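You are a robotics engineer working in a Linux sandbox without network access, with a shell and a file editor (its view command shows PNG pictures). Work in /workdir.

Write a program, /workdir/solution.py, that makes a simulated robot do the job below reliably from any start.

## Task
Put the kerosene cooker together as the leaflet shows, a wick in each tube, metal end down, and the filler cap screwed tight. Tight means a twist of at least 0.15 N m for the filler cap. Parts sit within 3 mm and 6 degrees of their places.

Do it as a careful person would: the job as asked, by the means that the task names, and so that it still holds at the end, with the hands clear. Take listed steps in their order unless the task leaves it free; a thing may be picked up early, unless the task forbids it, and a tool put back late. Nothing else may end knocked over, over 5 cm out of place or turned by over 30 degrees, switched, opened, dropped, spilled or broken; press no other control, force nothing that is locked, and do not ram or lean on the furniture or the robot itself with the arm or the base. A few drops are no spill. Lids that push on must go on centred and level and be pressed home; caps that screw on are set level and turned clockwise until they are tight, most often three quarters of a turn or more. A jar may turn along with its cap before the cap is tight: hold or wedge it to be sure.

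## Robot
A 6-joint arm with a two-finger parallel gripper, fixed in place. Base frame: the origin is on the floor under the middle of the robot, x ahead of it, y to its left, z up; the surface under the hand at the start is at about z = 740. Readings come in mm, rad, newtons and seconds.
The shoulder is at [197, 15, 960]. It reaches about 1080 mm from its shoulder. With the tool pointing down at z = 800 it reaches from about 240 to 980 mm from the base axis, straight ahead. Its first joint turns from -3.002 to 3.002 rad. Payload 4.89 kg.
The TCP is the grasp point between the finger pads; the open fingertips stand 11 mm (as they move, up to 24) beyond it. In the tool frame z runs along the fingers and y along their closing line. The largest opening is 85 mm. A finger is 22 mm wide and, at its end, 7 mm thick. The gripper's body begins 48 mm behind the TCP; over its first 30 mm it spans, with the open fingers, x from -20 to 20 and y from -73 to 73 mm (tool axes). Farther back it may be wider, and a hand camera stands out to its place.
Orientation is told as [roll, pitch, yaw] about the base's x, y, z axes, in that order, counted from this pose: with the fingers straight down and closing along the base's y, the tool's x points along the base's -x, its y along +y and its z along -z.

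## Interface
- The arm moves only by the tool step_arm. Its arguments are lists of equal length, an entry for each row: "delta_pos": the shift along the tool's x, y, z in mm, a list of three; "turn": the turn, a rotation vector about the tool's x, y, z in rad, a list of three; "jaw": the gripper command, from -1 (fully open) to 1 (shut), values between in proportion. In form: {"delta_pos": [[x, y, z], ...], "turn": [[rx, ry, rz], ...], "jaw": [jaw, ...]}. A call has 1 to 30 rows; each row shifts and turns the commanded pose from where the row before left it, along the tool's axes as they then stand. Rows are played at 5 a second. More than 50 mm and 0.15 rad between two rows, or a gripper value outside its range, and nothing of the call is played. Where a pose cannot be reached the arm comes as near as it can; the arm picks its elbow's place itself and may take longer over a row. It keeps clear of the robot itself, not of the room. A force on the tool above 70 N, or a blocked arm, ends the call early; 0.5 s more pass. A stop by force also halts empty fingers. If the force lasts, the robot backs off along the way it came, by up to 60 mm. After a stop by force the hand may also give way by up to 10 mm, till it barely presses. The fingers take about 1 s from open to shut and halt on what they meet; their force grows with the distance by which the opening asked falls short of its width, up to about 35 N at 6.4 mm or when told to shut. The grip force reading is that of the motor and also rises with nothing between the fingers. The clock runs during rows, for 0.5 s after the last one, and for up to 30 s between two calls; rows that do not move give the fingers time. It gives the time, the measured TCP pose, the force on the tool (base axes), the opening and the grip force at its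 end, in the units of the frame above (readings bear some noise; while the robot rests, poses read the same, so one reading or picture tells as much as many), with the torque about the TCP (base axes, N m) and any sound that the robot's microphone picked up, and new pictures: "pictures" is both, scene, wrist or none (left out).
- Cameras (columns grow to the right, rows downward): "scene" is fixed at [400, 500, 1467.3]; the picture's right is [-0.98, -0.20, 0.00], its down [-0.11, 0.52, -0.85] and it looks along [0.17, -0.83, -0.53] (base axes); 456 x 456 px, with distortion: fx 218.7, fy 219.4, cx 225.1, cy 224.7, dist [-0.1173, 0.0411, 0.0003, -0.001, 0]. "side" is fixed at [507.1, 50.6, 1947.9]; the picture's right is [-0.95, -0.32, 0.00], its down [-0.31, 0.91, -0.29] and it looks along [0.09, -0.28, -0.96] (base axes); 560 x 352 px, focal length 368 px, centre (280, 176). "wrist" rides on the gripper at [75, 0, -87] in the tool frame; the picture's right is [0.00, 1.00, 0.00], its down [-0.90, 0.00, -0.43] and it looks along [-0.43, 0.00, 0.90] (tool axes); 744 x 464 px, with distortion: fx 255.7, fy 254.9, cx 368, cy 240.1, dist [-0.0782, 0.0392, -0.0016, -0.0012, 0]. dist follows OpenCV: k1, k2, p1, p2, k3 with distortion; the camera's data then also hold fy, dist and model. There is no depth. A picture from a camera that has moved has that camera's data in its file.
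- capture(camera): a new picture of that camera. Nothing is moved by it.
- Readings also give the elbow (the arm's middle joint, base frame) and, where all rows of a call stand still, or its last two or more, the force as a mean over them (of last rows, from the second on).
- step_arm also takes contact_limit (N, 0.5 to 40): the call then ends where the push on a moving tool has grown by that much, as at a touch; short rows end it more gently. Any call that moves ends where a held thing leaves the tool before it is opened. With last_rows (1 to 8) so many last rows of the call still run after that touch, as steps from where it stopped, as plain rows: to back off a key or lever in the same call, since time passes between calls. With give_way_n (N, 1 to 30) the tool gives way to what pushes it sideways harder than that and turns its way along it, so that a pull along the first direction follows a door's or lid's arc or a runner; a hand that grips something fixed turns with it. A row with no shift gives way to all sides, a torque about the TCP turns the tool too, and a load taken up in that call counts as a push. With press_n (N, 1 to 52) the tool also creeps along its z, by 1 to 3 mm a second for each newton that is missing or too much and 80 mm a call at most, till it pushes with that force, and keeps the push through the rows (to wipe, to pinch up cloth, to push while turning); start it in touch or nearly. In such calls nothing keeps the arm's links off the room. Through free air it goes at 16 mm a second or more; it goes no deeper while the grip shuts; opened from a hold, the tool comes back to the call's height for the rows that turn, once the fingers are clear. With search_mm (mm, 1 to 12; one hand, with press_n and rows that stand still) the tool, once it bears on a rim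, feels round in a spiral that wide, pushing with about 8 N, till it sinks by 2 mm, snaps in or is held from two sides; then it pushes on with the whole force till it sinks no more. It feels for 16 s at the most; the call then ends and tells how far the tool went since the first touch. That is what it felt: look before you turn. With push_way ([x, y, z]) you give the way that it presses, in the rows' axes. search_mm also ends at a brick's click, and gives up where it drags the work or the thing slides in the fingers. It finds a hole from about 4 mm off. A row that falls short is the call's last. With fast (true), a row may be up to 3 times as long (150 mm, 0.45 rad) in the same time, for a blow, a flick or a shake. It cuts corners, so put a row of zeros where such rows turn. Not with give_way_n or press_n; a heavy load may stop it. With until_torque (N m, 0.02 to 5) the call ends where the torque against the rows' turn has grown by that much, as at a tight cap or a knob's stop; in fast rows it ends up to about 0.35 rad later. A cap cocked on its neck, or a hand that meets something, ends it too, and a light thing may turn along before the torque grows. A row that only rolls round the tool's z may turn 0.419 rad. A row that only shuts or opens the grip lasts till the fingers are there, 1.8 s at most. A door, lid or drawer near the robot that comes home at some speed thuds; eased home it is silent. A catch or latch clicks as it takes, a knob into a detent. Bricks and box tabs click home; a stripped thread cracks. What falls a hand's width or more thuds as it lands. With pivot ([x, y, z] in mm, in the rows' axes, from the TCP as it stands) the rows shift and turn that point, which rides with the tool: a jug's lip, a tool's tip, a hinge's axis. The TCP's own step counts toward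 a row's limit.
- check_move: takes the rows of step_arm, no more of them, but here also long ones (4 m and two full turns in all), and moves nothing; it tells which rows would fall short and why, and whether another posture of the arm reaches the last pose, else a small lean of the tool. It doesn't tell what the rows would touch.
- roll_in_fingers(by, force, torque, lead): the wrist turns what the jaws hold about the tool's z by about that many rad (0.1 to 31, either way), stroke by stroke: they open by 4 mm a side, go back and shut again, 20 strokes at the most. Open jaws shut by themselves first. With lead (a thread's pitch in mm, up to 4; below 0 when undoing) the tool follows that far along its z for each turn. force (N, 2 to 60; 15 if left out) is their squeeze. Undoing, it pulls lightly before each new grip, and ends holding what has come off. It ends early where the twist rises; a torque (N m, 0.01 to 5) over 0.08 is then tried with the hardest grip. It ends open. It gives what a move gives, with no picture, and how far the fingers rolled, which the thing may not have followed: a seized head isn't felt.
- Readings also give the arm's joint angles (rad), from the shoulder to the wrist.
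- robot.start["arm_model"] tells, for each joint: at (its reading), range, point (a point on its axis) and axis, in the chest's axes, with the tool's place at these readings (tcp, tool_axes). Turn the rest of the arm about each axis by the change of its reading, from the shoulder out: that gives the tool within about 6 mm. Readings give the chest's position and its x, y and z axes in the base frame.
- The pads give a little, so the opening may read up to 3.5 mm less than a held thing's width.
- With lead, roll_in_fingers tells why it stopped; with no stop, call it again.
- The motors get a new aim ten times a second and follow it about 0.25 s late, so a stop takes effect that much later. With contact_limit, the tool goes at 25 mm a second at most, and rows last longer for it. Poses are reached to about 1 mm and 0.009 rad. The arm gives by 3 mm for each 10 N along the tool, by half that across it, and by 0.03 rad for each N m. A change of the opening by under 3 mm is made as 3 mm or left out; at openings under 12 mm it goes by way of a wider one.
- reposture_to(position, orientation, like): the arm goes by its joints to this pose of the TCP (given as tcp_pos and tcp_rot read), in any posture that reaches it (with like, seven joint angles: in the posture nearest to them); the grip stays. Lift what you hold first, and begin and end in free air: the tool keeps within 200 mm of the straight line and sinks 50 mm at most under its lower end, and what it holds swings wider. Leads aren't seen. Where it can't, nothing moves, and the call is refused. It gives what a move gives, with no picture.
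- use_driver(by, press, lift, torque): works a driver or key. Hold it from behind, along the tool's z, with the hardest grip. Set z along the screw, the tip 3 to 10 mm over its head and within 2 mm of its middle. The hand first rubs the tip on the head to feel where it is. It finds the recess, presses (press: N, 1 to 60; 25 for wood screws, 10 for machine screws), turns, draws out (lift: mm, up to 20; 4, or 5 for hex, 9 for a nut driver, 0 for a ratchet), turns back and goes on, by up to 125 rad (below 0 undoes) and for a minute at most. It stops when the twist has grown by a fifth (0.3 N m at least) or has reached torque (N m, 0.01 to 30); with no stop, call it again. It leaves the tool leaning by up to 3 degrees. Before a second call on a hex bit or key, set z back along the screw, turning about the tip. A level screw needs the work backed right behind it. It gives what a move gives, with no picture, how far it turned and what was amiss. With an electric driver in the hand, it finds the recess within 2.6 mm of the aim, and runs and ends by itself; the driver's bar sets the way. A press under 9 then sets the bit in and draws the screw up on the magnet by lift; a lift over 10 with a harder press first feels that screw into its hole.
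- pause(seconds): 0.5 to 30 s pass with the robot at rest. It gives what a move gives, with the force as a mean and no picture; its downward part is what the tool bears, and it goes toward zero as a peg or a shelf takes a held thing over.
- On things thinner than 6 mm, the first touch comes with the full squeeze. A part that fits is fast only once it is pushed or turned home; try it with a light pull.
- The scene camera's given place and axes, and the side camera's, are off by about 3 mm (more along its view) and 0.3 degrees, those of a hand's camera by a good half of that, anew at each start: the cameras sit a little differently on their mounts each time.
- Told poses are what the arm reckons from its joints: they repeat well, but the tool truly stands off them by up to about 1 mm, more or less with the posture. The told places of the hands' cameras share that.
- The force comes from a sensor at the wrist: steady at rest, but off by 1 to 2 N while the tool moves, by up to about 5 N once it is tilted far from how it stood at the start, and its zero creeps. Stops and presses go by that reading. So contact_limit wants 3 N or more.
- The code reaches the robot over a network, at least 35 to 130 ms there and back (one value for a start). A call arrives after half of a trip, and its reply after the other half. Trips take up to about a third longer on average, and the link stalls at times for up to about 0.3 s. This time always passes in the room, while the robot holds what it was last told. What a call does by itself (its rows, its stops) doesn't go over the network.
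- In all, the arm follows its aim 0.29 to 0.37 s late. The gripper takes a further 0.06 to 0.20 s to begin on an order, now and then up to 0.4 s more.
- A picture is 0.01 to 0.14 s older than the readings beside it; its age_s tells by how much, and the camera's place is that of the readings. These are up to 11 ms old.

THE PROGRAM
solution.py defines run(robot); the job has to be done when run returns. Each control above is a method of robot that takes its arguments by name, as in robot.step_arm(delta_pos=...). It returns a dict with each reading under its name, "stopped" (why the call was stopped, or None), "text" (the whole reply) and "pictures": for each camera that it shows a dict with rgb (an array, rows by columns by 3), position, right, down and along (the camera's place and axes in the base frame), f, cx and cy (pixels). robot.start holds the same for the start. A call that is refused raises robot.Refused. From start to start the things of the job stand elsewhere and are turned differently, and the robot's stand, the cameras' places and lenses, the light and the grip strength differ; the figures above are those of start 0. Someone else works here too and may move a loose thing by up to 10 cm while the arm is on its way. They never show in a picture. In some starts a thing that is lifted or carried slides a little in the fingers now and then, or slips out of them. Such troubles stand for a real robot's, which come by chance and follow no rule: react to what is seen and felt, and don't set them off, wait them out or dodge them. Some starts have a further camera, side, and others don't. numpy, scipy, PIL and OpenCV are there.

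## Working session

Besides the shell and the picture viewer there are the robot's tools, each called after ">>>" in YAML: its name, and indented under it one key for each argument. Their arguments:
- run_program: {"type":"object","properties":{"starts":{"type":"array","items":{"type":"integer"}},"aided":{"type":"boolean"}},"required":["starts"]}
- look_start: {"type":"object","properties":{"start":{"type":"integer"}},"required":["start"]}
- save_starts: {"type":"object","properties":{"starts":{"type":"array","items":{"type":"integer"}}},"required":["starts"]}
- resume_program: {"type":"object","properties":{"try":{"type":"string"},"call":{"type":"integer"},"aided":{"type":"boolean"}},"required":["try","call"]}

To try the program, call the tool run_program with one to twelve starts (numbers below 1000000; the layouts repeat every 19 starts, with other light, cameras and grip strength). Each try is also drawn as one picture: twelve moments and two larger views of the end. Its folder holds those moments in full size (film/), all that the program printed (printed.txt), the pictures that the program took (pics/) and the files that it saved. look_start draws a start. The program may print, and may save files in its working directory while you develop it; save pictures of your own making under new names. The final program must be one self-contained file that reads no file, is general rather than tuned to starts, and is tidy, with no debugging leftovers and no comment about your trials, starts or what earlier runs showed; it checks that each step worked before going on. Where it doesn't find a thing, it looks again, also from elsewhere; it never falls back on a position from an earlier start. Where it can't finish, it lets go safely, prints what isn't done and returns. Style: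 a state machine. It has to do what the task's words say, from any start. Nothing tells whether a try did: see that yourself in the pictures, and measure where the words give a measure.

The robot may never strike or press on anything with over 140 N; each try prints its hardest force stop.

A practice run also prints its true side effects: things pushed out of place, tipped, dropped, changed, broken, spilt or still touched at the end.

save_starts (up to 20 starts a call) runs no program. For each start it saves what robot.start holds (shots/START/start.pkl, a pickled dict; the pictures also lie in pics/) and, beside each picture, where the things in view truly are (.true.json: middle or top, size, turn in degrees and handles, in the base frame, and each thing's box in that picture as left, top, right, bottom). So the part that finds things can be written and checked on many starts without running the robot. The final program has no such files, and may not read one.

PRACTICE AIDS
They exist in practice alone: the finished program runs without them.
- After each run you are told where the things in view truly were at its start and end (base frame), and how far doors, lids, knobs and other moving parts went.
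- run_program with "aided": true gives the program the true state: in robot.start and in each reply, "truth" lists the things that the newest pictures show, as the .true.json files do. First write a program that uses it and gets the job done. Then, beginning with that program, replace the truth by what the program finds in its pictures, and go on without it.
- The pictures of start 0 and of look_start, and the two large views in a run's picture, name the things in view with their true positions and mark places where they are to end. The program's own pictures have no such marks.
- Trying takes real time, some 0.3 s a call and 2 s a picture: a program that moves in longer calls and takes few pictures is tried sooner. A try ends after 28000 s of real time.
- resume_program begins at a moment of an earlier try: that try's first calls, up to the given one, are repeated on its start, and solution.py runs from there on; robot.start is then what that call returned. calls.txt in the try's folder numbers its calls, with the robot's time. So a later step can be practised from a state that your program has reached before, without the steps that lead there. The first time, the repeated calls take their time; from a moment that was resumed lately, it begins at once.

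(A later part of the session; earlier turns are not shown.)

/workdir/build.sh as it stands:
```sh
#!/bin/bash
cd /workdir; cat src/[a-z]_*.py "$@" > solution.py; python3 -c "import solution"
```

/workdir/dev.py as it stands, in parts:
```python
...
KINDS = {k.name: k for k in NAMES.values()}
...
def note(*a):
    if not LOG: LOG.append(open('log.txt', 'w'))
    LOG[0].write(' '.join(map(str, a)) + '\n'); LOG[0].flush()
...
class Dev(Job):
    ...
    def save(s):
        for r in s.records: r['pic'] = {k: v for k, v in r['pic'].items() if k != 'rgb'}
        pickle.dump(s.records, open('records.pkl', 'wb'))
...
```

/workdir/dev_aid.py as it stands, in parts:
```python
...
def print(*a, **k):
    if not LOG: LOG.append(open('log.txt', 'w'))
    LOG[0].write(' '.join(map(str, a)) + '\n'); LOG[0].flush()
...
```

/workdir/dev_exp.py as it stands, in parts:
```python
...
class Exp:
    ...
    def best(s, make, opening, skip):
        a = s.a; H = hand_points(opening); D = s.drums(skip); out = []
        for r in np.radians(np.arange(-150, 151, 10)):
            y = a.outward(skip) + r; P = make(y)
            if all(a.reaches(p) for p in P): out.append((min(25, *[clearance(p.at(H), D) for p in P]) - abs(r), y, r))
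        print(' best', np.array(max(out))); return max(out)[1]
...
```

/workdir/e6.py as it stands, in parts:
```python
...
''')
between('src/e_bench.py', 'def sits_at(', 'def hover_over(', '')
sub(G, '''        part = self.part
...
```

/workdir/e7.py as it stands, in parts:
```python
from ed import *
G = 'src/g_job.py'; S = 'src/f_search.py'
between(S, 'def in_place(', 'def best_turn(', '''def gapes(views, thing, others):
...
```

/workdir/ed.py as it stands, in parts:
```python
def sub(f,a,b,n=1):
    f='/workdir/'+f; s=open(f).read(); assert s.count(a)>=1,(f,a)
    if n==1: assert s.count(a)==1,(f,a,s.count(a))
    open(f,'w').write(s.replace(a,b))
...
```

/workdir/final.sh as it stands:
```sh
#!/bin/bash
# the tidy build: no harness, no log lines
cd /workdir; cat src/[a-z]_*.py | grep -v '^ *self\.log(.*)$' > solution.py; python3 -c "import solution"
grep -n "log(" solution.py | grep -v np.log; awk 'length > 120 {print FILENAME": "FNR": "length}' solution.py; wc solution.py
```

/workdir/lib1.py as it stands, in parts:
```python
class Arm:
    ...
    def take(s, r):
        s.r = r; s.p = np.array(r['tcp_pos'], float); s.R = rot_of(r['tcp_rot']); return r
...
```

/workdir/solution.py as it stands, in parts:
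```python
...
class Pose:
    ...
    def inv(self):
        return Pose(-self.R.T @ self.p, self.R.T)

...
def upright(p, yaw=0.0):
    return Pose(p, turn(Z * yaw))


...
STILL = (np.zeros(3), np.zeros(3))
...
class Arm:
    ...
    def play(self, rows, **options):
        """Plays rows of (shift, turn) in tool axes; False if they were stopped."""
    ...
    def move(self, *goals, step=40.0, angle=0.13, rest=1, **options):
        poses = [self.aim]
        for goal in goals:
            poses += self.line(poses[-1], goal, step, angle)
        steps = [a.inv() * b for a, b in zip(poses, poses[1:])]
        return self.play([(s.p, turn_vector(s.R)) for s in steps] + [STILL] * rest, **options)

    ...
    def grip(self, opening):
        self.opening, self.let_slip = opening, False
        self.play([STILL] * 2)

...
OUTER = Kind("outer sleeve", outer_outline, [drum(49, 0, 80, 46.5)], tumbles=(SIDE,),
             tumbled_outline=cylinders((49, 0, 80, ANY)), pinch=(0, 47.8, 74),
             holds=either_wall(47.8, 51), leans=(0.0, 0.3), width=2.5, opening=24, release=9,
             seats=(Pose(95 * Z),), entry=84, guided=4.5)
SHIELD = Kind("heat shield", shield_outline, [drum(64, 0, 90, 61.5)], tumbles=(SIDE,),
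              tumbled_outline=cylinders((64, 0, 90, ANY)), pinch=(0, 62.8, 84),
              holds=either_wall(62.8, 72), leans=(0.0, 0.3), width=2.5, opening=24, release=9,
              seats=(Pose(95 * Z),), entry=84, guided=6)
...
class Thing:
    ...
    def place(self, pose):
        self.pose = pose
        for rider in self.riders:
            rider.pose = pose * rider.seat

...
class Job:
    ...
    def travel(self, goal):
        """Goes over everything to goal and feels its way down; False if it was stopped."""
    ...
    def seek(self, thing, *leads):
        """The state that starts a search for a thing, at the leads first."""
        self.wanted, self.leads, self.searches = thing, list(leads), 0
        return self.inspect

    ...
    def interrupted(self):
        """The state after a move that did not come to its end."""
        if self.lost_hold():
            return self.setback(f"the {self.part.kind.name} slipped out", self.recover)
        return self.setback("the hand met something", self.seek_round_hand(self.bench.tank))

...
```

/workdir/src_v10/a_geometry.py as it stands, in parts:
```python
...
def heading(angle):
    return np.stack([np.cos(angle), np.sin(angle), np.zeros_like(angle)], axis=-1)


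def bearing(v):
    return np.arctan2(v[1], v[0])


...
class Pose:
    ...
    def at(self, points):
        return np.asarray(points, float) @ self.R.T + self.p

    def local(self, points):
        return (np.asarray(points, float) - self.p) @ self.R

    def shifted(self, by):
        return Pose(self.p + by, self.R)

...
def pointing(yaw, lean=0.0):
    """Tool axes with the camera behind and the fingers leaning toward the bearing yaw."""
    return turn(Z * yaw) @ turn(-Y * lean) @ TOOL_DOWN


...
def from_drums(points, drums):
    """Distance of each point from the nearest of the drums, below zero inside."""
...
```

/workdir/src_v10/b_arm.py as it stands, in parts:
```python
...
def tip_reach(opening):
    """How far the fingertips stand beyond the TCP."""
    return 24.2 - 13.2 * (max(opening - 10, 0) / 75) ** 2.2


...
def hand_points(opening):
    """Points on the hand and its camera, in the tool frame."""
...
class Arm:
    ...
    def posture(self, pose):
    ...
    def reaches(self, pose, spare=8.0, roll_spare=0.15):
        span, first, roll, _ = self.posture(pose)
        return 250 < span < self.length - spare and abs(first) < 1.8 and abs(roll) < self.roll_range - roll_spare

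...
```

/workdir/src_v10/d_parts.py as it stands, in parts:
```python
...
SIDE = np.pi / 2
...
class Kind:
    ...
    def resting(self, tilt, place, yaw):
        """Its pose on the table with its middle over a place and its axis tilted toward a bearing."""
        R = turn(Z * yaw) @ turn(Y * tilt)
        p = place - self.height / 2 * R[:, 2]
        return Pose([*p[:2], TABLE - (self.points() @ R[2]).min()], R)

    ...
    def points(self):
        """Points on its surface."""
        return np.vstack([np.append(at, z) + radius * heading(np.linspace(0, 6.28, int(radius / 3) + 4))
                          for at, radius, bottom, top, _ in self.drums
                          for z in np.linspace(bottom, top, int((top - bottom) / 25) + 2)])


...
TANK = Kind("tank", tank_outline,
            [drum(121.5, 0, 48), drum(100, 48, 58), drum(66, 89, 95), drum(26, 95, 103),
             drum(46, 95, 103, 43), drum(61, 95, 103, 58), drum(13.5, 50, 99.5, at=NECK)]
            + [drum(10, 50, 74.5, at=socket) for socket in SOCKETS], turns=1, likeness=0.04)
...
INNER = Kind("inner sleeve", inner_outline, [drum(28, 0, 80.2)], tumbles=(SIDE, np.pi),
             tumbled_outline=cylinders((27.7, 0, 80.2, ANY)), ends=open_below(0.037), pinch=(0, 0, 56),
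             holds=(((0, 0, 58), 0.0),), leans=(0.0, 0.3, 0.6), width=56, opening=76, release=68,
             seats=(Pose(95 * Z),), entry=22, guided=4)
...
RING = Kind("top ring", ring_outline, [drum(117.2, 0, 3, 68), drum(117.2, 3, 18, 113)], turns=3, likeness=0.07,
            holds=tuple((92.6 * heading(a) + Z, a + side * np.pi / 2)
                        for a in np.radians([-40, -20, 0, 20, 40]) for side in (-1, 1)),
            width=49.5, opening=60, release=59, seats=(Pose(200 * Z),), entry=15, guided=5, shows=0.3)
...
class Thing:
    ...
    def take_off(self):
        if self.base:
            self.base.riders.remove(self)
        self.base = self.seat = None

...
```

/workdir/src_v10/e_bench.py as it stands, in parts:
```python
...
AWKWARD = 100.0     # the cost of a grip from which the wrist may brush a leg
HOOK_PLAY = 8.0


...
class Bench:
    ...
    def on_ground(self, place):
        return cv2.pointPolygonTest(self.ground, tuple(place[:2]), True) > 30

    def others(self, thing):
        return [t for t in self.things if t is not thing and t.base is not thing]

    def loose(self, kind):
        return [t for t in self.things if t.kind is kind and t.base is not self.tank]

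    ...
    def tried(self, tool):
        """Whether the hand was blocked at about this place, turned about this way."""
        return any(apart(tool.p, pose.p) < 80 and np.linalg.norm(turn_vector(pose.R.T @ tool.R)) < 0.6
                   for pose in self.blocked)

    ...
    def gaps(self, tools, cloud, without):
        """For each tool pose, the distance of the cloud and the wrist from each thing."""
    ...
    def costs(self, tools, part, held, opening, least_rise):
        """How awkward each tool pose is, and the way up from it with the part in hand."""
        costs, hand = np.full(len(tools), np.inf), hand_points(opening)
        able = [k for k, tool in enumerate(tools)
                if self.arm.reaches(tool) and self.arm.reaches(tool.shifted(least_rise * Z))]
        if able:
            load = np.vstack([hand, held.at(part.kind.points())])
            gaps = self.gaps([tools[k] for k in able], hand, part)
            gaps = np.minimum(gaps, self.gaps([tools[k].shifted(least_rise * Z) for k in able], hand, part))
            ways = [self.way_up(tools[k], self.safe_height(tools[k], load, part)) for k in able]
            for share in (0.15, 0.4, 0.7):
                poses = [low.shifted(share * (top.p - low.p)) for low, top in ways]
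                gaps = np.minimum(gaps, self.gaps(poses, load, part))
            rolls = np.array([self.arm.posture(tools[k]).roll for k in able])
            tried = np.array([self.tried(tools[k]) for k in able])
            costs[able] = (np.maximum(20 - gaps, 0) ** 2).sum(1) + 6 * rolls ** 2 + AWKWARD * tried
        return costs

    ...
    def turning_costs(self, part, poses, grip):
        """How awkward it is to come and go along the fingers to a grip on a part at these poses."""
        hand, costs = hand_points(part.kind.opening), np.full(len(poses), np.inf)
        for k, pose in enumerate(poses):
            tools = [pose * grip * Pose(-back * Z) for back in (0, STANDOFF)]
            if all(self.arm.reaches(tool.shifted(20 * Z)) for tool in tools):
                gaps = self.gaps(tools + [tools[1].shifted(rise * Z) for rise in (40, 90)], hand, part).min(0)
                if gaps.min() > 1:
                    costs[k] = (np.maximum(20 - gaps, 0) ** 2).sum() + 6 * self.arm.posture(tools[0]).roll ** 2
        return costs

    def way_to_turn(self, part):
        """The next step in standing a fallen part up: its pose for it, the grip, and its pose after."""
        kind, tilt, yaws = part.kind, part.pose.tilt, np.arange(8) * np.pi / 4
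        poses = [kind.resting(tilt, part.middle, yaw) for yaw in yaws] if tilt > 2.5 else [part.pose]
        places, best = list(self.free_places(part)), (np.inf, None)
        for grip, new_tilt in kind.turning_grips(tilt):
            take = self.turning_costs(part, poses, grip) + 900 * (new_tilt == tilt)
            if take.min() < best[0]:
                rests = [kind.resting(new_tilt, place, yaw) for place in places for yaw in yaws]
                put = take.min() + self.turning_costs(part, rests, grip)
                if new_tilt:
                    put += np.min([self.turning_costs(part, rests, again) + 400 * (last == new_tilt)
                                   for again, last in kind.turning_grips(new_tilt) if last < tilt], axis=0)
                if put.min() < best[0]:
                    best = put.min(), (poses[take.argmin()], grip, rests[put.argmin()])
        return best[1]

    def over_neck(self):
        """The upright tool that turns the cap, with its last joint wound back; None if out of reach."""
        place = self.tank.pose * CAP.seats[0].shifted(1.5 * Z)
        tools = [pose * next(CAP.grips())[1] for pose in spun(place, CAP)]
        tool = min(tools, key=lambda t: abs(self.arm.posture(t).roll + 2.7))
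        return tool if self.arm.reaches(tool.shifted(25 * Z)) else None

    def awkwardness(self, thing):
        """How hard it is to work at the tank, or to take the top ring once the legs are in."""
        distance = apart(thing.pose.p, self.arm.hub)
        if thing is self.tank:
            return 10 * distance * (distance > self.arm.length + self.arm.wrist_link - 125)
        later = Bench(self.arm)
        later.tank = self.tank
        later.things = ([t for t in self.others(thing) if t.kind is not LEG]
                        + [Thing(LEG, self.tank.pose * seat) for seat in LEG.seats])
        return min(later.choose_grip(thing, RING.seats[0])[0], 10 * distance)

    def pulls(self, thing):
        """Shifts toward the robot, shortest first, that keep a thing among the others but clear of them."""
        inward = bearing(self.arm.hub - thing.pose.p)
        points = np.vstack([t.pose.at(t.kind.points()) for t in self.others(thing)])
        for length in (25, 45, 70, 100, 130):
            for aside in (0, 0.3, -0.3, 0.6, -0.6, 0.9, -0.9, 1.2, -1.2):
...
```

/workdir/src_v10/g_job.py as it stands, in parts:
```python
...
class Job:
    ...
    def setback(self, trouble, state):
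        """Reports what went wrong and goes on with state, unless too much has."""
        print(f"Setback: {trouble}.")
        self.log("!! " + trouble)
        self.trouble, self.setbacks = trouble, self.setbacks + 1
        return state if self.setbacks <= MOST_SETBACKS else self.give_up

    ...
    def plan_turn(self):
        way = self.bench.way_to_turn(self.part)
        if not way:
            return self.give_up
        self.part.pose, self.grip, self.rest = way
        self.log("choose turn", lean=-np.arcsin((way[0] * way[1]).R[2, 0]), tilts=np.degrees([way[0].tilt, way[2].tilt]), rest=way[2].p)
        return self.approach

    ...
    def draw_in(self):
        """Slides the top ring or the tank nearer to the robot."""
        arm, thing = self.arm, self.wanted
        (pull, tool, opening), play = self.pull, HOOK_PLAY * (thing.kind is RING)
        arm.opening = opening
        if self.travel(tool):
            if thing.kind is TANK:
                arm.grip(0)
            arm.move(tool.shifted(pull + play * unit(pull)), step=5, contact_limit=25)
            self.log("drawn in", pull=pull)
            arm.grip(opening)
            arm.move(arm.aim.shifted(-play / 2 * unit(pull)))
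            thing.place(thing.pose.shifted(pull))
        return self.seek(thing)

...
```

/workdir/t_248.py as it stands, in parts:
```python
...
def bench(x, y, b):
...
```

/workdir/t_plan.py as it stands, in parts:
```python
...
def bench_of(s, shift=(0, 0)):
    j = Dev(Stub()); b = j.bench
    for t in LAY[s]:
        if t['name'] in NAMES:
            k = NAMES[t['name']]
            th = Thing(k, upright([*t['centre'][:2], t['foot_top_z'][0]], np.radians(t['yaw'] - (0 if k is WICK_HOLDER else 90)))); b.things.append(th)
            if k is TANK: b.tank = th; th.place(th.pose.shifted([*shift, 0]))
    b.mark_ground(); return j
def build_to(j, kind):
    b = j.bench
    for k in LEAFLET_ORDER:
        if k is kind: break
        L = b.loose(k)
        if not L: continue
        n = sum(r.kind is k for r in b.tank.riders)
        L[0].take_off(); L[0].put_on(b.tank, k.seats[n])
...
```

```bash
cd /workdir && python3 - <<'EOF'
from ed import *
sub('src/e_bench.py', '''HOOK_PLAY = 8.0
''', '''DETOUR = 900.0      # the cost of first carrying a fallen part to a freer place
DOUBTFUL = 2000.0   # the cost of a grip on it that has failed before, or leaves the hand hardly any room
HOOK_PLAY = 8.0
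''')
sub('src/e_bench.py', '''        """Whether the hand was blocked at about this place, turned about this way."""
        return any(''', '''        """How often the hand was blocked at about this place, turned about this way."""
        return sum(''')
sub('src/e_bench.py', "tried = np.array([self.tried(tools[k]) for k in able])", "tried = np.array([self.tried(tools[k]) > 0 for k in able])")
sub('src/e_bench.py', '''                    costs[k] = (np.maximum(20 - gaps, 0) ** 2).sum() + 6 * self.arm.posture(tools[0]).roll ** 2
''', '''                    costs[k] = ((np.maximum(20 - gaps, 0) ** 2).sum() + 6 * self.arm.posture(tools[0]).roll ** 2
                                + DOUBTFUL * (self.tried(tools[1]) + (gaps[1:].min() < 7)))
''')
sub('src/e_bench.py', '''        """The next step in standing a fallen part up: its pose for it, the grip, and its pose after."""''',
 '''        """The next step in standing a fallen part up, as (cost, (its pose for it, grip, its pose after))."""''')
sub('src/e_bench.py', "+ 900 * (new_tilt == tilt)", "+ DETOUR * (new_tilt == tilt)")
sub('src/e_bench.py', '''                    best = put.min(), (poses[take.argmin()], grip, rests[put.argmin()])
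        return best[1]
''', '''                    best = put.min(), (poses[take.argmin()], grip, rests[put.argmin()])
        return best

    def way_to_shove(self, part):
        """A push along its axis that gets a lying part clear of its neighbours; None if there is none.

        It comes with the tool's pose and opening for it.
        """
        kind, start, middle, opening = part.kind, part.pose, part.middle, 16
        if start.tilt > 2.5:
            return None
        for length, end, side in product((50, 90, 130), (-1, 1), (-1, 1)):
            along = heading(bearing(end * start.R[:, 2]))
            tips = middle - (kind.height / 2 + opening / 2 + 13 + HOOK_PLAY) * along + max(kind.radius - 30, 0) * Z
            tool = Pose(tips + tip_reach(opening) * Z, pointing(bearing(along) + side * np.pi / 2))
            tools = [tool.shifted(run * along) for run in np.linspace(0, length + HOOK_PLAY, 7)]
            grazes = self.gaps(tools, tool.local(start.at(kind.points())), part)[:, 1:]
            if (self.on_ground(middle + length * along) and (grazes > np.minimum(grazes[0], 0) - 2).all()
                    and all(self.arm.reaches(t.shifted(20 * Z)) for t in tools)
                    and self.gaps(tools, hand_points(opening), part).min() > 4):
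                part.pose = start.shifted(length * along)
                cost, part.pose = self.way_to_turn(part)[0], start
                if cost < DOUBTFUL:
                    return length * along, tool, opening
        return None
''')
sub('src/g_job.py', '''        way = self.bench.way_to_turn(self.part)
        if not way:
''', '''        """Picks a grip on the fallen part, or first makes room for one."""
        cost, way = self.bench.way_to_turn(self.part)
        if cost > DOUBTFUL:
            self.wanted, self.pull = self.part, self.bench.way_to_shove(self.part)
            if self.pull:
                return self.setback(f"the {self.part.kind.name} lies too close to other things", self.draw_in)
        if not way:
''')
sub('src/g_job.py', '''        """Slides the top ring or the tank nearer to the robot."""''', '''        """Slides the top ring or the tank nearer to the robot, or a fallen part into the open."""''')
sub('src/g_job.py', "HOOK_PLAY * (thing.kind is RING)", "HOOK_PLAY * (thing.kind is not TANK)")
EOF
./build.sh dev.py && cat > t_roll.py <<'EOF'
from t_plan import *
import collections
rng = np.random.default_rng(int(sys.argv[1])); C = collections.Counter(); kind = KINDS[sys.argv[2]] if len(sys.argv) > 2 else INNER
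def gap(b, part, pose):
    P = np.vstack([pose.at(z * Z + part.kind.radius * heading(np.linspace(0, 6.28, 16))) for z in np.linspace(0, part.kind.height, 9)])
    return min(from_drums(t.pose.local(P), t.kind.drums).min() for t in b.others(part))
for s in range(19):
  for rep in range(3):
    j = bench_of(s); b = j.bench; build_to(j, kind)
    if not b.loose(kind): continue
    part = b.loose(kind)[0]; part.take_off(); home = part.pose.p
    while True:
        p = home + rng.uniform(0, .6) * (b.tank.pose.p - home) + rng.normal(0, 20, 3); yaw = rng.uniform(0, 6.28)
        pose = kind.resting(kind.tumbles[0], p, yaw)
        if gap(b, part, pose) > 2: break
    d = heading(yaw + SIDE); hit = False
    for k in range(int(rng.exponential(100) / 2)):
        if gap(b, part, pose.shifted(2 * d)) < 0.5: pose = pose.shifted(-rng.uniform(0, 8) * d); hit = True; break
        pose = pose.shifted(2 * d)
    part.pose = pose; t0 = time.time()
    cost, way = b.way_to_turn(part)
    cat = 'none' if way is None else 'doubt' if cost > DOUBTFUL else 'detour' if way[2].tilt > 1 else 'direct'
    if cost > DOUBTFUL: cat += '+shove' if b.way_to_shove(part) else ''
    C[cat] += 1
    if cost > DOUBTFUL: print(s, part.middle.round(), 'yaw %.0f' % np.degrees(yaw), hit, cat, 'ground', b.on_ground(part.middle), '%.1fs' % (time.time() - t0), flush=True)
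print(C)
EOF
timeout 550 python3 t_roll.py 1
```

```text
0 [ 615. -473.  768.] yaw 302 True none+shove ground True 7.4s
0 [ 630. -493.  768.] yaw 308 True none+shove ground True 2.8s
1 [ 533. -445.  768.] yaw 292 True none+shove ground True 7.9s
4 [ 548. -235.  768.] yaw 162 True none+shove ground True 4.1s
6 [ 668. -333.  768.] yaw 347 True doubt+shove ground True 3.6s
9 [ 452. -422.  768.] yaw 77 True none+shove ground True 3.5s
11 [ 709. -331.  768.] yaw 357 True none+shove ground True 6.3s
13 [ 636. -394.  768.] yaw 58 True doubt ground True 0.9s
14 [ 549. -342.  768.] yaw 95 False none+shove ground True 3.1s
14 [ 461. -432.  768.] yaw 92 False none ground True 0.5s
18 [ 631. -354.  768.] yaw 288 True doubt+shove ground True 1.0s
18 [ 629. -336.  768.] yaw 290 False none+shove ground True 0.8s
Counter({'detour': 25, 'direct': 20, 'none+shove': 8, 'doubt+shove': 2, 'doubt': 1, 'none': 1})
```

```bash
cd /workdir && (cat dev.py; cat <<'EOF'


class Tight(Dev):
    """Practice only: lays the inner sleeve on its side hard by a neighbour, to exercise the recovery."""
    def __init__(s, robot):
        Dev.__init__(s, robot); s.to_do = [INNER]; s.stage = 0
        s.rng = np.random.default_rng(int(abs(s.arm.pose.p[0]) * 977) % 100000)
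    def carry(s):
        if s.stage: return Dev.carry(s)
        s.stage = 1
        arm, b = s.arm, s.bench
        s.radial = s.rng.uniform() < 0.25
        cands = []
        for t in b.others(s.part):
            if t.kind in ((TANK,) if s.radial else (TANK, SHIELD, OUTER)):
                for a in np.arange(0, 6.28, 0.2):
                    for sign in (-1, 1):
                        yaw = a + np.pi if s.radial else a + sign * SIDE
                        mid = t.pose.p + (t.kind.radius + (95 if s.radial else 68)) * heading(a)
                        lying = INNER.resting(SIDE, mid, yaw)
                        if not b.on_ground(mid): continue
                        if min(from_drums(o.pose.local(lying.at(INNER.points())), o.kind.drums).min() for o in b.others(s.part)) < 25: continue
                        for spin in (0, np.pi):
                            pose = INNER.resting(0.75, mid, yaw); pose = Pose([*lying.p[:2], pose.p[2] + 4], pose.R).shifted(-15 * heading(yaw)) * upright(np.zeros(3), spin)
                            tool = pose * s.held.inv()
                            if arm.reaches(tool.shifted(20 * Z)) and abs(arm.posture(tool).roll) < 2.3 and b.gaps([tool], hand_points(76), s.part).min() > 6: cands.append((t, tool))
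        kinds = list({t.kind.name for t, _ in cands}); kinds.sort(); name = kinds[s.rng.integers(len(kinds))]
        cands = [c for c in cands if c[0].kind.name == name]
        s.by, tool = cands[s.rng.integers(len(cands))]
        s.travel(tool); arm.grip(76); arm.play([STILL] * 8); arm.let_slip = True
        note('dropped by', s.by.kind.name, 'radial', s.radial)
        return s.interrupted()
    def plan_turn(s):
        if s.stage != 1 or s.radial: return Dev.plan_turn(s)
        s.stage = 2
        part, arm, b = s.part, s.arm, s.bench
        d = heading(bearing(part.pose.R[:, 2]) + SIDE); d = d * np.sign(d @ (s.by.pose.p - part.middle))
        run = 0
        while run < 90 and min(from_drums(o.pose.local(part.pose.shifted(run * d).at(INNER.points())), o.kind.drums).min() for o in b.others(part)) > 1.5: run += 1
        for side in (-1, 1):
            tool = Pose(part.middle - 50 * d + tip_reach(16) * Z - 2 * Z, pointing(bearing(d) + side * SIDE))
            if arm.reaches(tool.shifted(20 * Z)) and b.gaps([tool], hand_points(16), part).min() > 3:
                arm.opening = 16; s.travel(tool)
                arm.move(tool.shifted((run + 6) * d), step=2, contact_limit=8); arm.play([STILL] * 8)
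                note('rolled by', run); part.place(part.pose.shifted(run * d))
                return s.seek(part)
        note('not rolled')
        return Dev.plan_turn(s)
def run(robot):
    j = Tight(robot)
    try: j.run()
    finally: j.save()
EOF
) > dev_tight.py && ./build.sh dev_tight.py && python3 -c "import solution"
```

```text
(no output)
```

>>> run_program:
  starts: [248,171,175,177,180,182]
  aided: true

```text
start 248: the program ran to its end; ended at 425 s after 165 calls; force stops 0; side effects: none; picture: runs/038_start248/film.png
truly, at the start (base frame, mm): stove tank middle [683.0, -399.0, 791.0], turned 136.0 degrees; stove wick middle [631.0, -106.0, 777.0], turned -135.0 degrees; stove wick middle [607.0, -130.0, 777.0], turned -135.0 degrees; stove wick middle [583.0, -154.0, 777.0], turned -135.0 degrees; stove wick middle [559.0, -178.0, 777.0], turned -135.0 degrees; stove wick middle [535.0, -202.0, 777.0], turned -135.0 degrees; stove wick middle [511.0, -226.0, 777.0], turned -135.0 degrees; inner burner sleeve middle [465.0, -500.0, 782.0], turned -110.0 degrees; outer burner sleeve middle [397.0, -411.0, 780.0], turned -134.0 degrees; heat shield middle [312.0, -556.0, 785.0], turned 68.0 degrees; stove leg middle [836.0, 74.0, 828.0], turned -139.0 degrees; stove leg middle [803.0, 44.0, 828.0], turned -139.0 degrees; stove leg middle [769.0, 15.0, 828.0], turned -139.0 degrees; top ring middle [934.0, -99.0, 749.0], turned 36.0 degrees; pot grate middle [441.0, -735.0, 754.0], turned -70.0 degrees; fuel strainer middle [284.0, -423.0, 754.0], turned 46.0 degrees
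truly, at the end (base frame, mm): stove tank middle [683.0, -399.0, 791.0], turned 136.0 degrees; stove wick middle [631.0, -106.0, 777.0], turned -135.0 degrees; stove wick middle [607.0, -130.0, 777.0], turned -135.0 degrees; stove wick middle [583.0, -154.0, 777.0], turned -135.0 degrees; stove wick middle [559.0, -178.0, 777.0], turned -135.0 degrees; stove wick middle [535.0, -202.0, 777.0], turned -135.0 degrees; stove wick middle [511.0, -226.0, 777.0], turned -135.0 degrees; inner burner sleeve middle [683.0, -399.0, 877.0], turned 143.0 degrees; outer burner sleeve middle [397.0, -411.0, 780.0], turned -134.0 degrees; heat shield middle [312.0, -556.0, 785.0], turned 68.0 degrees; stove leg middle [836.0, 74.0, 828.0], turned -139.0 degrees; stove leg middle [803.0, 44.0, 828.0], turned -139.0 degrees; stove leg middle [769.0, 15.0, 828.0], turned -139.0 degrees; top ring middle [934.0, -99.0, 749.0], turned 36.0 degrees; pot grate middle [441.0, -735.0, 754.0], turned -70.0 degrees; fuel strainer middle [284.0, -423.0, 754.0], turned 46.0 degrees
Setback: the inner sleeve slipped out.
Setback: the inner sleeve has fallen over.
Setback: the inner sleeve has fallen over.
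The cooker is put together and its filler cap is tight.

start 171: the program ran to its end; ended at 501 s after 166 calls; force stops 0; side effects: none; picture: runs/038_start171/film.png
truly, at the start (base frame, mm): stove tank middle [735.0, -373.0, 791.0], turned -133.0 degrees; stove wick middle [800.0, -47.0, 777.0], turned -144.0 degrees; stove wick middle [772.0, -67.0, 777.0], turned -144.0 degrees; stove wick middle [745.0, -87.0, 777.0], turned -144.0 degrees; stove wick middle [717.0, -107.0, 777.0], turned -144.0 degrees; stove wick middle [690.0, -127.0, 777.0], turned -144.0 degrees; stove wick middle [662.0, -147.0, 777.0], turned -144.0 degrees; inner burner sleeve middle [578.0, -515.0, 782.0], turned -128.0 degrees; outer burner sleeve middle [466.0, -413.0, 780.0], turned -131.0 degrees; heat shield middle [322.0, -577.0, 785.0], turned -172.0 degrees; stove leg middle [908.0, 68.0, 828.0], turned -140.0 degrees; stove leg middle [874.0, 39.0, 828.0], turned -140.0 degrees; stove leg middle [840.0, 9.0, 828.0], turned -140.0 degrees; top ring middle [997.0, -140.0, 749.0], turned -58.0 degrees; pot grate middle [456.0, -762.0, 754.0], turned 16.0 degrees; fuel strainer middle [661.0, -218.0, 754.0], turned 153.0 degrees
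truly, at the end (base frame, mm): stove tank middle [735.0, -373.0, 791.0], turned -133.0 degrees; stove wick middle [800.0, -47.0, 777.0], turned -144.0 degrees; stove wick middle [772.0, -67.0, 777.0], turned -144.0 degrees; stove wick middle [745.0, -87.0, 777.0], turned -144.0 degrees; stove wick middle [717.0, -107.0, 777.0], turned -144.0 degrees; stove wick middle [690.0, -127.0, 777.0], turned -144.0 degrees; stove wick middle [662.0, -147.0, 777.0], turned -144.0 degrees; inner burner sleeve middle [735.0, -372.0, 877.0], turned -41.0 degrees; outer burner sleeve middle [466.0, -413.0, 780.0], turned -131.0 degrees; heat shield middle [322.0, -577.0, 785.0], turned -172.0 degrees; stove leg middle [908.0, 68.0, 828.0], turned -140.0 degrees; stove leg middle [874.0, 39.0, 828.0], turned -140.0 degrees; stove leg middle [840.0, 9.0, 828.0], turned -140.0 degrees; top ring middle [997.0, -140.0, 749.0], turned -58.0 degrees; pot grate middle [456.0, -762.0, 754.0], turned 16.0 degrees; fuel strainer middle [661.0, -218.0, 754.0], turned 153.0 degrees
Setback: the inner sleeve slipped out.
Setback: the inner sleeve has fallen over.
Setback: the inner sleeve has fallen over.
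Setback: the inner sleeve lies too close to other things.
Setback: the inner sleeve has fallen over.
Setback: the inner sleeve has fallen over.
The cooker is put together and its filler cap is tight.

start 175: the program ran to its end; ended at 431 s after 161 calls; force stops 0; side effects: none; picture: runs/038_start175/film.png
truly, at the start (base frame, mm): stove tank middle [782.0, -273.0, 791.0], turned -152.0 degrees; stove wick middle [865.0, 114.0, 777.0], turned -128.0 degrees; stove wick middle [844.0, 88.0, 777.0], turned -128.0 degrees; stove wick middle [823.0, 61.0, 777.0], turned -128.0 degrees; stove wick middle [802.0, 34.0, 777.0], turned -128.0 degrees; stove wick middle [781.0, 8.0, 777.0], turned -128.0 degrees; stove wick middle [759.0, -19.0, 777.0], turned -128.0 degrees; inner burner sleeve middle [553.0, -206.0, 782.0], turned -46.0 degrees; outer burner sleeve middle [485.0, -305.0, 780.0], turned -126.0 degrees; heat shield middle [425.0, -482.0, 785.0], turned 81.0 degrees; stove leg middle [1014.0, 178.0, 828.0], turned -150.0 degrees; stove leg middle [975.0, 156.0, 828.0], turned -150.0 degrees; stove leg middle [936.0, 133.0, 828.0], turned -150.0 degrees; top ring middle [1062.0, -37.0, 749.0], turned -129.0 degrees; pot grate middle [595.0, -622.0, 754.0], turned -152.0 degrees; fuel strainer middle [599.0, -137.0, 754.0], turned 26.0 degrees
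truly, at the end (base frame, mm): stove tank middle [782.0, -273.0, 791.0], turned -152.0 degrees; stove wick middle [865.0, 114.0, 777.0], turned -128.0 degrees; stove wick middle [844.0, 88.0, 777.0], turned -128.0 degrees; stove wick middle [823.0, 61.0, 777.0], turned -128.0 degrees; stove wick middle [802.0, 34.0, 777.0], turned -128.0 degrees; stove wick middle [781.0, 8.0, 777.0], turned -128.0 degrees; stove wick middle [759.0, -19.0, 777.0], turned -128.0 degrees; inner burner sleeve middle [783.0, -274.0, 877.0], turned 75.0 degrees; outer burner sleeve middle [485.0, -305.0, 780.0], turned -126.0 degrees; heat shield middle [425.0, -482.0, 785.0], turned 81.0 degrees; stove leg middle [1014.0, 178.0, 828.0], turned -150.0 degrees; stove leg middle [975.0, 156.0, 828.0], turned -150.0 degrees; stove leg middle [936.0, 133.0, 828.0], turned -150.0 degrees; top ring middle [1062.0, -37.0, 749.0], turned -129.0 degrees; pot grate middle [595.0, -622.0, 754.0], turned -152.0 degrees; fuel strainer middle [599.0, -137.0, 754.0], turned 26.0 degrees
Setback: the inner sleeve slipped out.
Setback: the inner sleeve has fallen over.
Setback: the fingers missed the inner sleeve.
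Setback: the inner sleeve has fallen over.
Setback: the inner sleeve has fallen over.
The cooker is put together and its filler cap is tight.

start 177: the program ran to its end; ended at 233 s after 75 calls; force stops 0; side effects: none; picture: runs/038_start177/film.png
truly, at the start (base frame, mm): stove tank middle [780.0, -209.0, 791.0], turned 48.0 degrees; stove wick middle [775.0, 111.0, 777.0], turned -132.0 degrees; stove wick middle [752.0, 86.0, 777.0], turned -132.0 degrees; stove wick middle [729.0, 60.0, 777.0], turned -132.0 degrees; stove wick middle [706.0, 35.0, 777.0], turned -132.0 degrees; stove wick middle [683.0, 10.0, 777.0], turned -132.0 degrees; stove wick middle [661.0, -15.0, 777.0], turned -132.0 degrees; inner burner sleeve middle [672.0, -398.0, 782.0], turned -110.0 degrees; outer burner sleeve middle [513.0, -251.0, 780.0], turned -135.0 degrees; heat shield middle [370.0, -401.0, 785.0], turned -141.0 degrees; stove leg middle [962.0, 277.0, 828.0], turned -136.0 degrees; stove leg middle [930.0, 245.0, 828.0], turned -136.0 degrees; stove leg middle [897.0, 214.0, 828.0], turned -136.0 degrees; top ring middle [992.0, 7.0, 749.0], turned -114.0 degrees; pot grate middle [546.0, -551.0, 754.0], turned 178.0 degrees; fuel strainer middle [610.0, -109.0, 754.0], turned 13.0 degrees
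truly, at the end (base frame, mm): stove tank middle [780.0, -209.0, 791.0], turned 48.0 degrees; stove wick middle [706.0, 35.0, 777.0], turned -132.0 degrees; stove wick middle [683.0, 10.0, 777.0], turned -132.0 degrees; stove wick middle [661.0, -15.0, 777.0], turned -132.0 degrees; inner burner sleeve middle [666.0, -311.0, 768.0], turned -125.0 degrees; outer burner sleeve middle [513.0, -251.0, 780.0], turned -135.0 degrees; heat shield middle [370.0, -401.0, 785.0], turned -141.0 degrees; stove leg middle [962.0, 277.0, 828.0], turned -136.0 degrees; stove leg middle [930.0, 245.0, 828.0], turned -136.0 degrees; stove leg middle [897.0, 214.0, 828.0], turned -136.0 degrees; top ring middle [992.0, 7.0, 749.0], turned -114.0 degrees; pot grate middle [546.0, -551.0, 754.0], turned 178.0 degrees; fuel strainer middle [610.0, -109.0, 754.0], turned 13.0 degrees; filler cap middle [395.0, -266.0, 748.0], turned 81.0 degrees
Setback: the inner sleeve slipped out.
Setback: the inner sleeve has fallen over.
Setback: the inner sleeve has fallen over.
Stopped: the inner sleeve has fallen over. Not put in: inner sleeve.

start 180: the program ran to its end; ended at 242 s after 78 calls; force stops 0; side effects: none; picture: runs/038_start180/film.png
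truly, at the start (base frame, mm): stove tank middle [669.0, -283.0, 791.0], turned -132.0 degrees; stove wick middle [688.0, 12.0, 777.0], turned -136.0 degrees; stove wick middle [664.0, -12.0, 777.0], turned -136.0 degrees; stove wick middle [640.0, -35.0, 777.0], turned -136.0 degrees; stove wick middle [616.0, -59.0, 777.0], turned -136.0 degrees; stove wick middle [591.0, -83.0, 777.0], turned -136.0 degrees; stove wick middle [567.0, -107.0, 777.0], turned -136.0 degrees; inner burner sleeve middle [521.0, -489.0, 782.0], turned -51.0 degrees; outer burner sleeve middle [378.0, -383.0, 780.0], turned -163.0 degrees; heat shield middle [246.0, -523.0, 785.0], turned -18.0 degrees; stove leg middle [822.0, 148.0, 828.0], turned -130.0 degrees; stove leg middle [793.0, 114.0, 828.0], turned -130.0 degrees; stove leg middle [764.0, 79.0, 828.0], turned -130.0 degrees; top ring middle [912.0, -103.0, 749.0], turned -36.0 degrees; pot grate middle [605.0, -662.0, 754.0], turned 38.0 degrees; fuel strainer middle [482.0, -348.0, 754.0], turned -145.0 degrees
truly, at the end (base frame, mm): stove tank middle [669.0, -283.0, 791.0], turned -132.0 degrees; stove wick middle [688.0, 12.0, 777.0], turned -136.0 degrees; stove wick middle [664.0, -12.0, 777.0], turned -136.0 degrees; stove wick middle [640.0, -35.0, 777.0], turned -136.0 degrees; stove wick middle [616.0, -59.0, 777.0], turned -136.0 degrees; stove wick middle [591.0, -83.0, 777.0], turned -136.0 degrees; stove wick middle [567.0, -107.0, 777.0], turned -136.0 degrees; inner burner sleeve middle [434.0, -435.0, 767.0], turned 145.0 degrees; outer burner sleeve middle [377.0, -383.0, 780.0], turned -163.0 degrees; heat shield middle [246.0, -523.0, 785.0], turned -18.0 degrees; stove leg middle [822.0, 148.0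, 828.0], turned -130.0 degrees; stove leg middle [793.0, 114.0, 828.0], turned -130.0 degrees; stove leg middle [764.0, 79.0, 828.0], turned -130.0 degrees; top ring middle [912.0, -103.0, 749.0], turned -36.0 degrees; pot grate middle [605.0, -662.0, 754.0], turned 38.0 degrees; fuel strainer middle [482.0, -348.0, 754.0], turned -145.0 degrees
Setback: the inner sleeve slipped out.
Setback: the inner sleeve has fallen over.
Setback: the inner sleeve has fallen over.
Stopped: the inner sleeve has fallen over. Not put in: inner sleeve.

start 182: the program ran to its end; ended at 610 s after 202 calls; force stops 0; side effects: none; picture: runs/038_start182/film.png
truly, at the start (base frame, mm): stove tank middle [733.0, -176.0, 791.0], turned 124.0 degrees; stove wick middle [803.0, 167.0, 777.0], turned -136.0 degrees; stove wick middle [779.0, 143.0, 777.0], turned -136.0 degrees; stove wick middle [754.0, 120.0, 777.0], turned -136.0 degrees; stove wick middle [730.0, 96.0, 777.0], turned -136.0 degrees; stove wick middle [705.0, 73.0, 777.0], turned -136.0 degrees; stove wick middle [680.0, 49.0, 777.0], turned -136.0 degrees; inner burner sleeve middle [684.0, -451.0, 782.0], turned -157.0 degrees; outer burner sleeve middle [434.0, -274.0, 780.0], turned -7.0 degrees; heat shield middle [334.0, -455.0, 785.0], turned -163.0 degrees; stove leg middle [925.0, 276.0, 828.0], turned -134.0 degrees; stove leg middle [893.0, 244.0, 828.0], turned -134.0 degrees; stove leg middle [862.0, 212.0, 828.0], turned -134.0 degrees; top ring middle [965.0, 31.0, 749.0], turned -66.0 degrees; pot grate middle [551.0, -588.0, 754.0], turned 11.0 degrees; fuel strainer middle [509.0, -150.0, 754.0], turned -47.0 degrees
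truly, at the end (base frame, mm): stove tank middle [733.0, -176.0, 791.0], turned 124.0 degrees; stove wick middle [803.0, 167.0, 777.0], turned -136.0 degrees; stove wick middle [779.0, 143.0, 777.0], turned -136.0 degrees; stove wick middle [754.0, 120.0, 777.0], turned -136.0 degrees; stove wick middle [730.0, 96.0, 777.0], turned -136.0 degrees; stove wick middle [705.0, 73.0, 777.0], turned -136.0 degrees; stove wick middle [680.0, 49.0, 777.0], turned -136.0 degrees; inner burner sleeve middle [733.0, -176.0, 877.0], turned -137.0 degrees; outer burner sleeve middle [436.0, -283.0, 780.0], turned 2.0 degrees; heat shield middle [334.0, -455.0, 785.0], turned -163.0 degrees; stove leg middle [925.0, 276.0, 828.0], turned -134.0 degrees; stove leg middle [893.0, 244.0, 828.0], turned -134.0 degrees; stove leg middle [862.0, 212.0, 828.0], turned -134.0 degrees; top ring middle [965.0, 31.0, 749.0], turned -66.0 degrees; pot grate middle [551.0, -588.0, 754.0], turned 11.0 degrees; fuel strainer middle [509.0, -150.0, 754.0], turned -47.0 degrees
Setback: the inner sleeve slipped out.
Setback: the inner sleeve has fallen over.
Setback: the inner sleeve has fallen over.
Setback: the fingers missed the inner sleeve.
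Setback: the inner sleeve has fallen over.
Setback: the inner sleeve lies too close to other things.
Setback: the inner sleeve has fallen over.
Setback: the inner sleeve has fallen over.
The cooker is put together and its filler cap is tight.
```

```bash
cd /workdir && for d in runs/038_*; do echo "== $d"; awk '/dropped by/{f=1} f' $d/log.txt | grep -vE "found leads|found again|in hand| tank q|found tank|found inner| carry |check|has fallen" | sed -E 's/ n [0-9]+ sx.*\| / | /; s/ z \[7.*//' | cut -c1-135 | head -19; done
```

```text
== runs/038_start171
dropped by tank radial False
  40  110.6 !! the inner sleeve slipped out p [ 583.8 -484.8  820.8] F [-0.5, -0.5, -0.1] w 76.4 g 0.0
  56  159.2 inspect q 0.65 | true-fit [ 1.2 -3.6 -0. ] tilt 90 (90.0)
rolled by 30
  75  228.9 inspect q 0.61 | true-fit [ 1.1 -4.2 -0. ] tilt 90 (90.0)
  75  228.9 !! the inner sleeve lies too close to other things p [ 607.3 -445.5  840.1] F [0.1, 0.3, 0.4] w 15.6 g 0.0
  79  255.2 drawn in p [ 616.1 -473.7  791. ] F [-0.6, 0.6, 0.2] w 15.6 g 0.1 pull [ 53.1 -72.6   0. ]
  96  304.9 inspect q 0.63 | true-fit [ 0.8 -4.1 -1. ] tilt 90 (90.0)
  96  304.9 choose turn lean -0.33 tilts [90. 90.] rest [ 444.8 -574.9  768. ]
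  99  321.7 locate q 0.68 | true-fit [ 0.8 -4.  -1. ] tilt 90 (90.0)
 102  327.6 down p [ 651.9 -525.8  776.8] F [0.0, 0.1, 0.2] w 76.8 g 0.2 err [-0.   0.9 -0.8]
 103  329.4 shut p [ 651.9 -525.9  777. ] F [0.2, -0.2, 0.2] w 55.6 g 22.2
 111  350.2 set down p [ 486.3 -578.8  777.1] F [-0.4, -0.4, 0.7] w 55.6 g 23.2 by [ -0.3   0.5 -25.8]
 122  386.6 inspect q 0.62 | true-fit [ 1.4 -2.2 -1. ] tilt 90 (90.0)
 122  386.6 choose turn lean -0.79 tilts [90.  0.] rest [ 584.9 -574.9  740. ]
 125  399.6 locate q 0.59 | true-fit [ 1.6 -2.1 -1. ] tilt 90 (90.0)
 127  404.3 down p [ 507.7 -575.   774. ] F [-1.5, -0.9, -1.7] w 76.8 g 0.1 err [-0.2 -0.1 -1.5]
 128  406.2 shut p [ 507.8 -575.1  774. ] F [-1.5, -1.1, -1.3] w 54.8 g 23.1
 135  426.5 set down p [ 577.  -573.9  804.2] F [0.3, 1.0, 0.5] w 54.8 g 22.7 by [  0.   -0.5 -23.5]
== runs/038_start175
dropped by tank radial True
  38  107.7 !! the inner sleeve slipped out p [860.6 -68.  818.6] F [-0.4, 0.0, 2.3] w 76.6 g 0.1
  54  153.3 inspect q 0.52 | true-fit [-0.5 -2.1 -0. ] tilt 90 (90.0)
  54  153.3 choose turn lean -0.79 tilts [90.  0.] rest [ 735.1 -500.   740. ]
  58  169.9 locate q 0.65 | true-fit [-0.3 -1.8 -0. ] tilt 90 (90.0)
  62  175.4 down p [853.  -90.6 793.7] F [-1.0, 0.6, 3.1] w 76.6 g 0.1 err [ -7.2 -16.7  18.2]
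  62  175.4 shut p [853.  -90.6 793.7] F [-1.0, 0.6, 3.1] w 76.6 g 0.1
  64  177.6 !! the fingers missed the inner sleeve p [ 847.6 -104.1  807.4] F [-0.5, 0.2, 2.6] w 76.6 g 0.1
  85  241.8 inspect q 0.57 | true-fit [-0.4 -2.  -0. ] tilt 90 (90.0)
  85  241.8 choose turn lean -0.0 tilts [90. 90.] rest [ 763.5 -528.4  768. ]
  88  254.7 locate q 0.72 | true-fit [-0.2 -2.4 -0. ] tilt 90 (90.0)
  92  261.3 down p [868.7 -51.6 778.4] F [0.0, 0.1, 0.3] w 76.6 g 0.1 err [-0.5 -0.  -0.3]
  93  263.0 shut p [868.7 -51.6 778.7] F [0.1, 0.0, 0.7] w 55.6 g 40.9
 102  285.3 set down p [ 735.8 -500.4  779.7] F [0.1, 0.1, 0.6] w 55.6 g 40.8 by [  0.   -0.2 -23.8]
 113  318.1 inspect q 0.65 | true-fit [-0.7  2.1 -0. ] tilt 90 (90.0)
 113  318.1 choose turn lean 0.62 tilts [90.  0.] rest [ 585.1 -375.   740. ]
 116  331.6 locate q 0.49 | true-fit [-1.3  2.2 -0. ] tilt 90 (90.0)
 121  339.2 down p [ 714.9 -490.7  776.3] F [-0.8, 0.9, -0.8] w 76.3 g 0.1 err [ 0.5  0.1 -0.4]
 122  341.5 shut p [ 714.8 -490.7  776.5] F [-0.7, 1.1, -0.7] w 55.3 g 41.5
== runs/038_start177
dropped by tank radial False
  39  106.2 !! the inner sleeve slipped out p [ 656.  -351.7  819. ] F [0.8, -0.7, -1.1] w 76.0 g 0.0
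  55  153.0 inspect q 0.63 | true-fit [ 0.3 -1.5 -0. ] tilt 90 (90.0)
rolled by 1
  74  216.8 inspect q 0.60 | true-fit [ 0.1 -1.3  0. ] tilt 90 (90.0)
== runs/038_start180
dropped by outer sleeve radial False
  40  113.8 !! the inner sleeve slipped out p [ 478.9 -439.7  820.7] F [-0.3, -0.5, 3.2] w 76.5 g 0.1
  57  166.3 inspect q 0.66 | true-fit [ 2.6  3.4 -0. ] tilt 90 (90.0)
rolled by 40
  77  237.5 inspect q 0.54 | true-fit [ 2.7  2.8 -1. ] tilt 90 (90.0)
== runs/038_start182
dropped by outer sleeve radial False
  41  114.0 !! the inner sleeve slipped out p [ 541.3 -232.7  820.5] F [1.2, -0.4, 1.7] w 76.8 g 0.0
  57  161.3 inspect q 0.64 | true-fit [-0.2  2.7  0. ] tilt 90 (90.0)
rolled by 22
  77  231.1 inspect q 0.65 | true-fit [-0.1  2.6 -1. ] tilt 90 (90.0)
  77  231.1 choose turn lean 0.0 tilts [90. 90.] rest [ 713.4 -453.2  768. ]
  80  253.7 locate q 0.56 | true-fit [-0.1  2.4 -1. ] tilt 90 (90.0)
  85  261.9 down p [ 505.2 -260.1  778.2] F [-0.6, -0.7, 1.3] w 76.4 g 1.1 err [ 0.1  0.3 -0.5]
  86  267.9 shut p [ 505.3 -260.1  779. ] F [-0.7, -0.6, 3.0] w 60.0 g 43.1
  88  270.9 !! the fingers missed the inner sleeve p [ 505.  -260.   822.9] F [-0.1, -1.1, -0.3] w 76.0 g 0.0
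 109  336.9 inspect q 0.65 | true-fit [-0.1  2.4 -0. ] tilt 90 (90.0)
 109  336.9 !! the inner sleeve lies too close to other things p [ 523.  -253.8  840.3] F [0.0, -0.7, 0.5] w 76.0 g 0.1
 113  362.5 drawn in p [ 519.2 -242.9  791.9] F [-0.6, -0.7, 0.5] w 16.4 g 0.2 pull [ 16.5 -47.2   0. ]
 130  413.5 inspect q 0.60 | true-fit [ 0.1  2.4 -1. ] tilt 90 (90.0)
 130  413.5 choose turn lean -0.33 tilts [90. 90.] rest [ 713.4 -453.2  768. ]
 133  430.9 locate q 0.74 | true-fit [-0.   2.2 -1. ] tilt 90 (90.0)
 138  439.2 down p [ 545.9 -306.2  777. ] F [-0.3, 0.1, -0.5] w 76.8 g 0.0 err [-0.2  0.4 -0.6]
 139  441.6 shut p [ 545.9 -306.3  777.2] F [-0.1, 0.1, -0.4] w 55.6 g 41.1
 145  459.3 set down p [ 689.2 -424.   777.2] F [0.1, 0.8, 1.0] w 55.6 g 41.0 by [  0.3  -0.3 -25.9]
== runs/038_start248
dropped by tank radial True
  40  105.9 !! the inner sleeve slipped out p [ 863.6 -277.5  821. ] F [2.3, 0.8, -0.4] w 76.8 g 0.2
  94  242.4 inspect q 0.66 | true-fit [-1.9 -0.6 -0. ] tilt 90 (90.0)
  94  242.4 choose turn lean 0.0 tilts [90. 90.] rest [ 613.5 -628.2  768. ]
  97  256.2 locate q 0.65 | true-fit [-1.8 -0.6 -0. ] tilt 90 (90.0)
 100  261.5 down p [ 873.6 -264.3  777.5] F [1.9, 0.1, 0.2] w 76.8 g 0.1 err [ 0.8  0.6 -0.7]
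 101  263.1 shut p [ 873.6 -264.2  777.8] F [1.8, 0.3, 0.3] w 55.8 g 41.4
 109  283.3 set down p [ 588.1 -596.6  777.9] F [0.4, -0.3, 0.6] w 55.8 g 41.8 by [  1.1   0.5 -25.4]
 120  316.6 inspect q 0.64 | true-fit [-1.5  2.3 -0. ] tilt 90 (90.0)
 120  316.6 choose turn lean 0.62 tilts [90.  0.] rest [ 510.1 -549.9  740. ]
 123  329.6 locate q 0.67 | true-fit [-1.6  2.1 -0. ] tilt 90 (90.0)
 126  334.8 down p [ 567.6 -586.6  776.2] F [2.5, 0.1, 0.6] w 76.5 g 0.0 err [-0.3 -0.1 -0.5]
 127  336.5 shut p [ 567.5 -586.5  776.4] F [2.5, 0.2, 0.7] w 55.1 g 40.6
 135  357.4 set down p [ 519.2 -549.6  802.2] F [0.2, 0.7, 1.8] w 55.1 g 40.4 by [  0.1  -0.3 -25.4]
 146  388.1 inspect q 0.99 | true-fit [-0.7  0.6  1.9] tilt 0 (0.0)
 146  388.1 choose inner sleeve cost 0.01 lean 0.0 roll -0.03
 149  398.9 locate q 1.00 | true-fit [-0.7  0.5  1.9] tilt 0 (0.0)
 151  402.9 down p [ 511.1 -550.9  818.4] F [1.0, 0.8, 0.3] w 76.5 g 0.1 err [ 0.4 -0.4  0.7]
 152  405.1 shut p [ 511.1 -550.9  818.5] F [0.8, 0.6, 0.7] w 55.8 g 40.7
```

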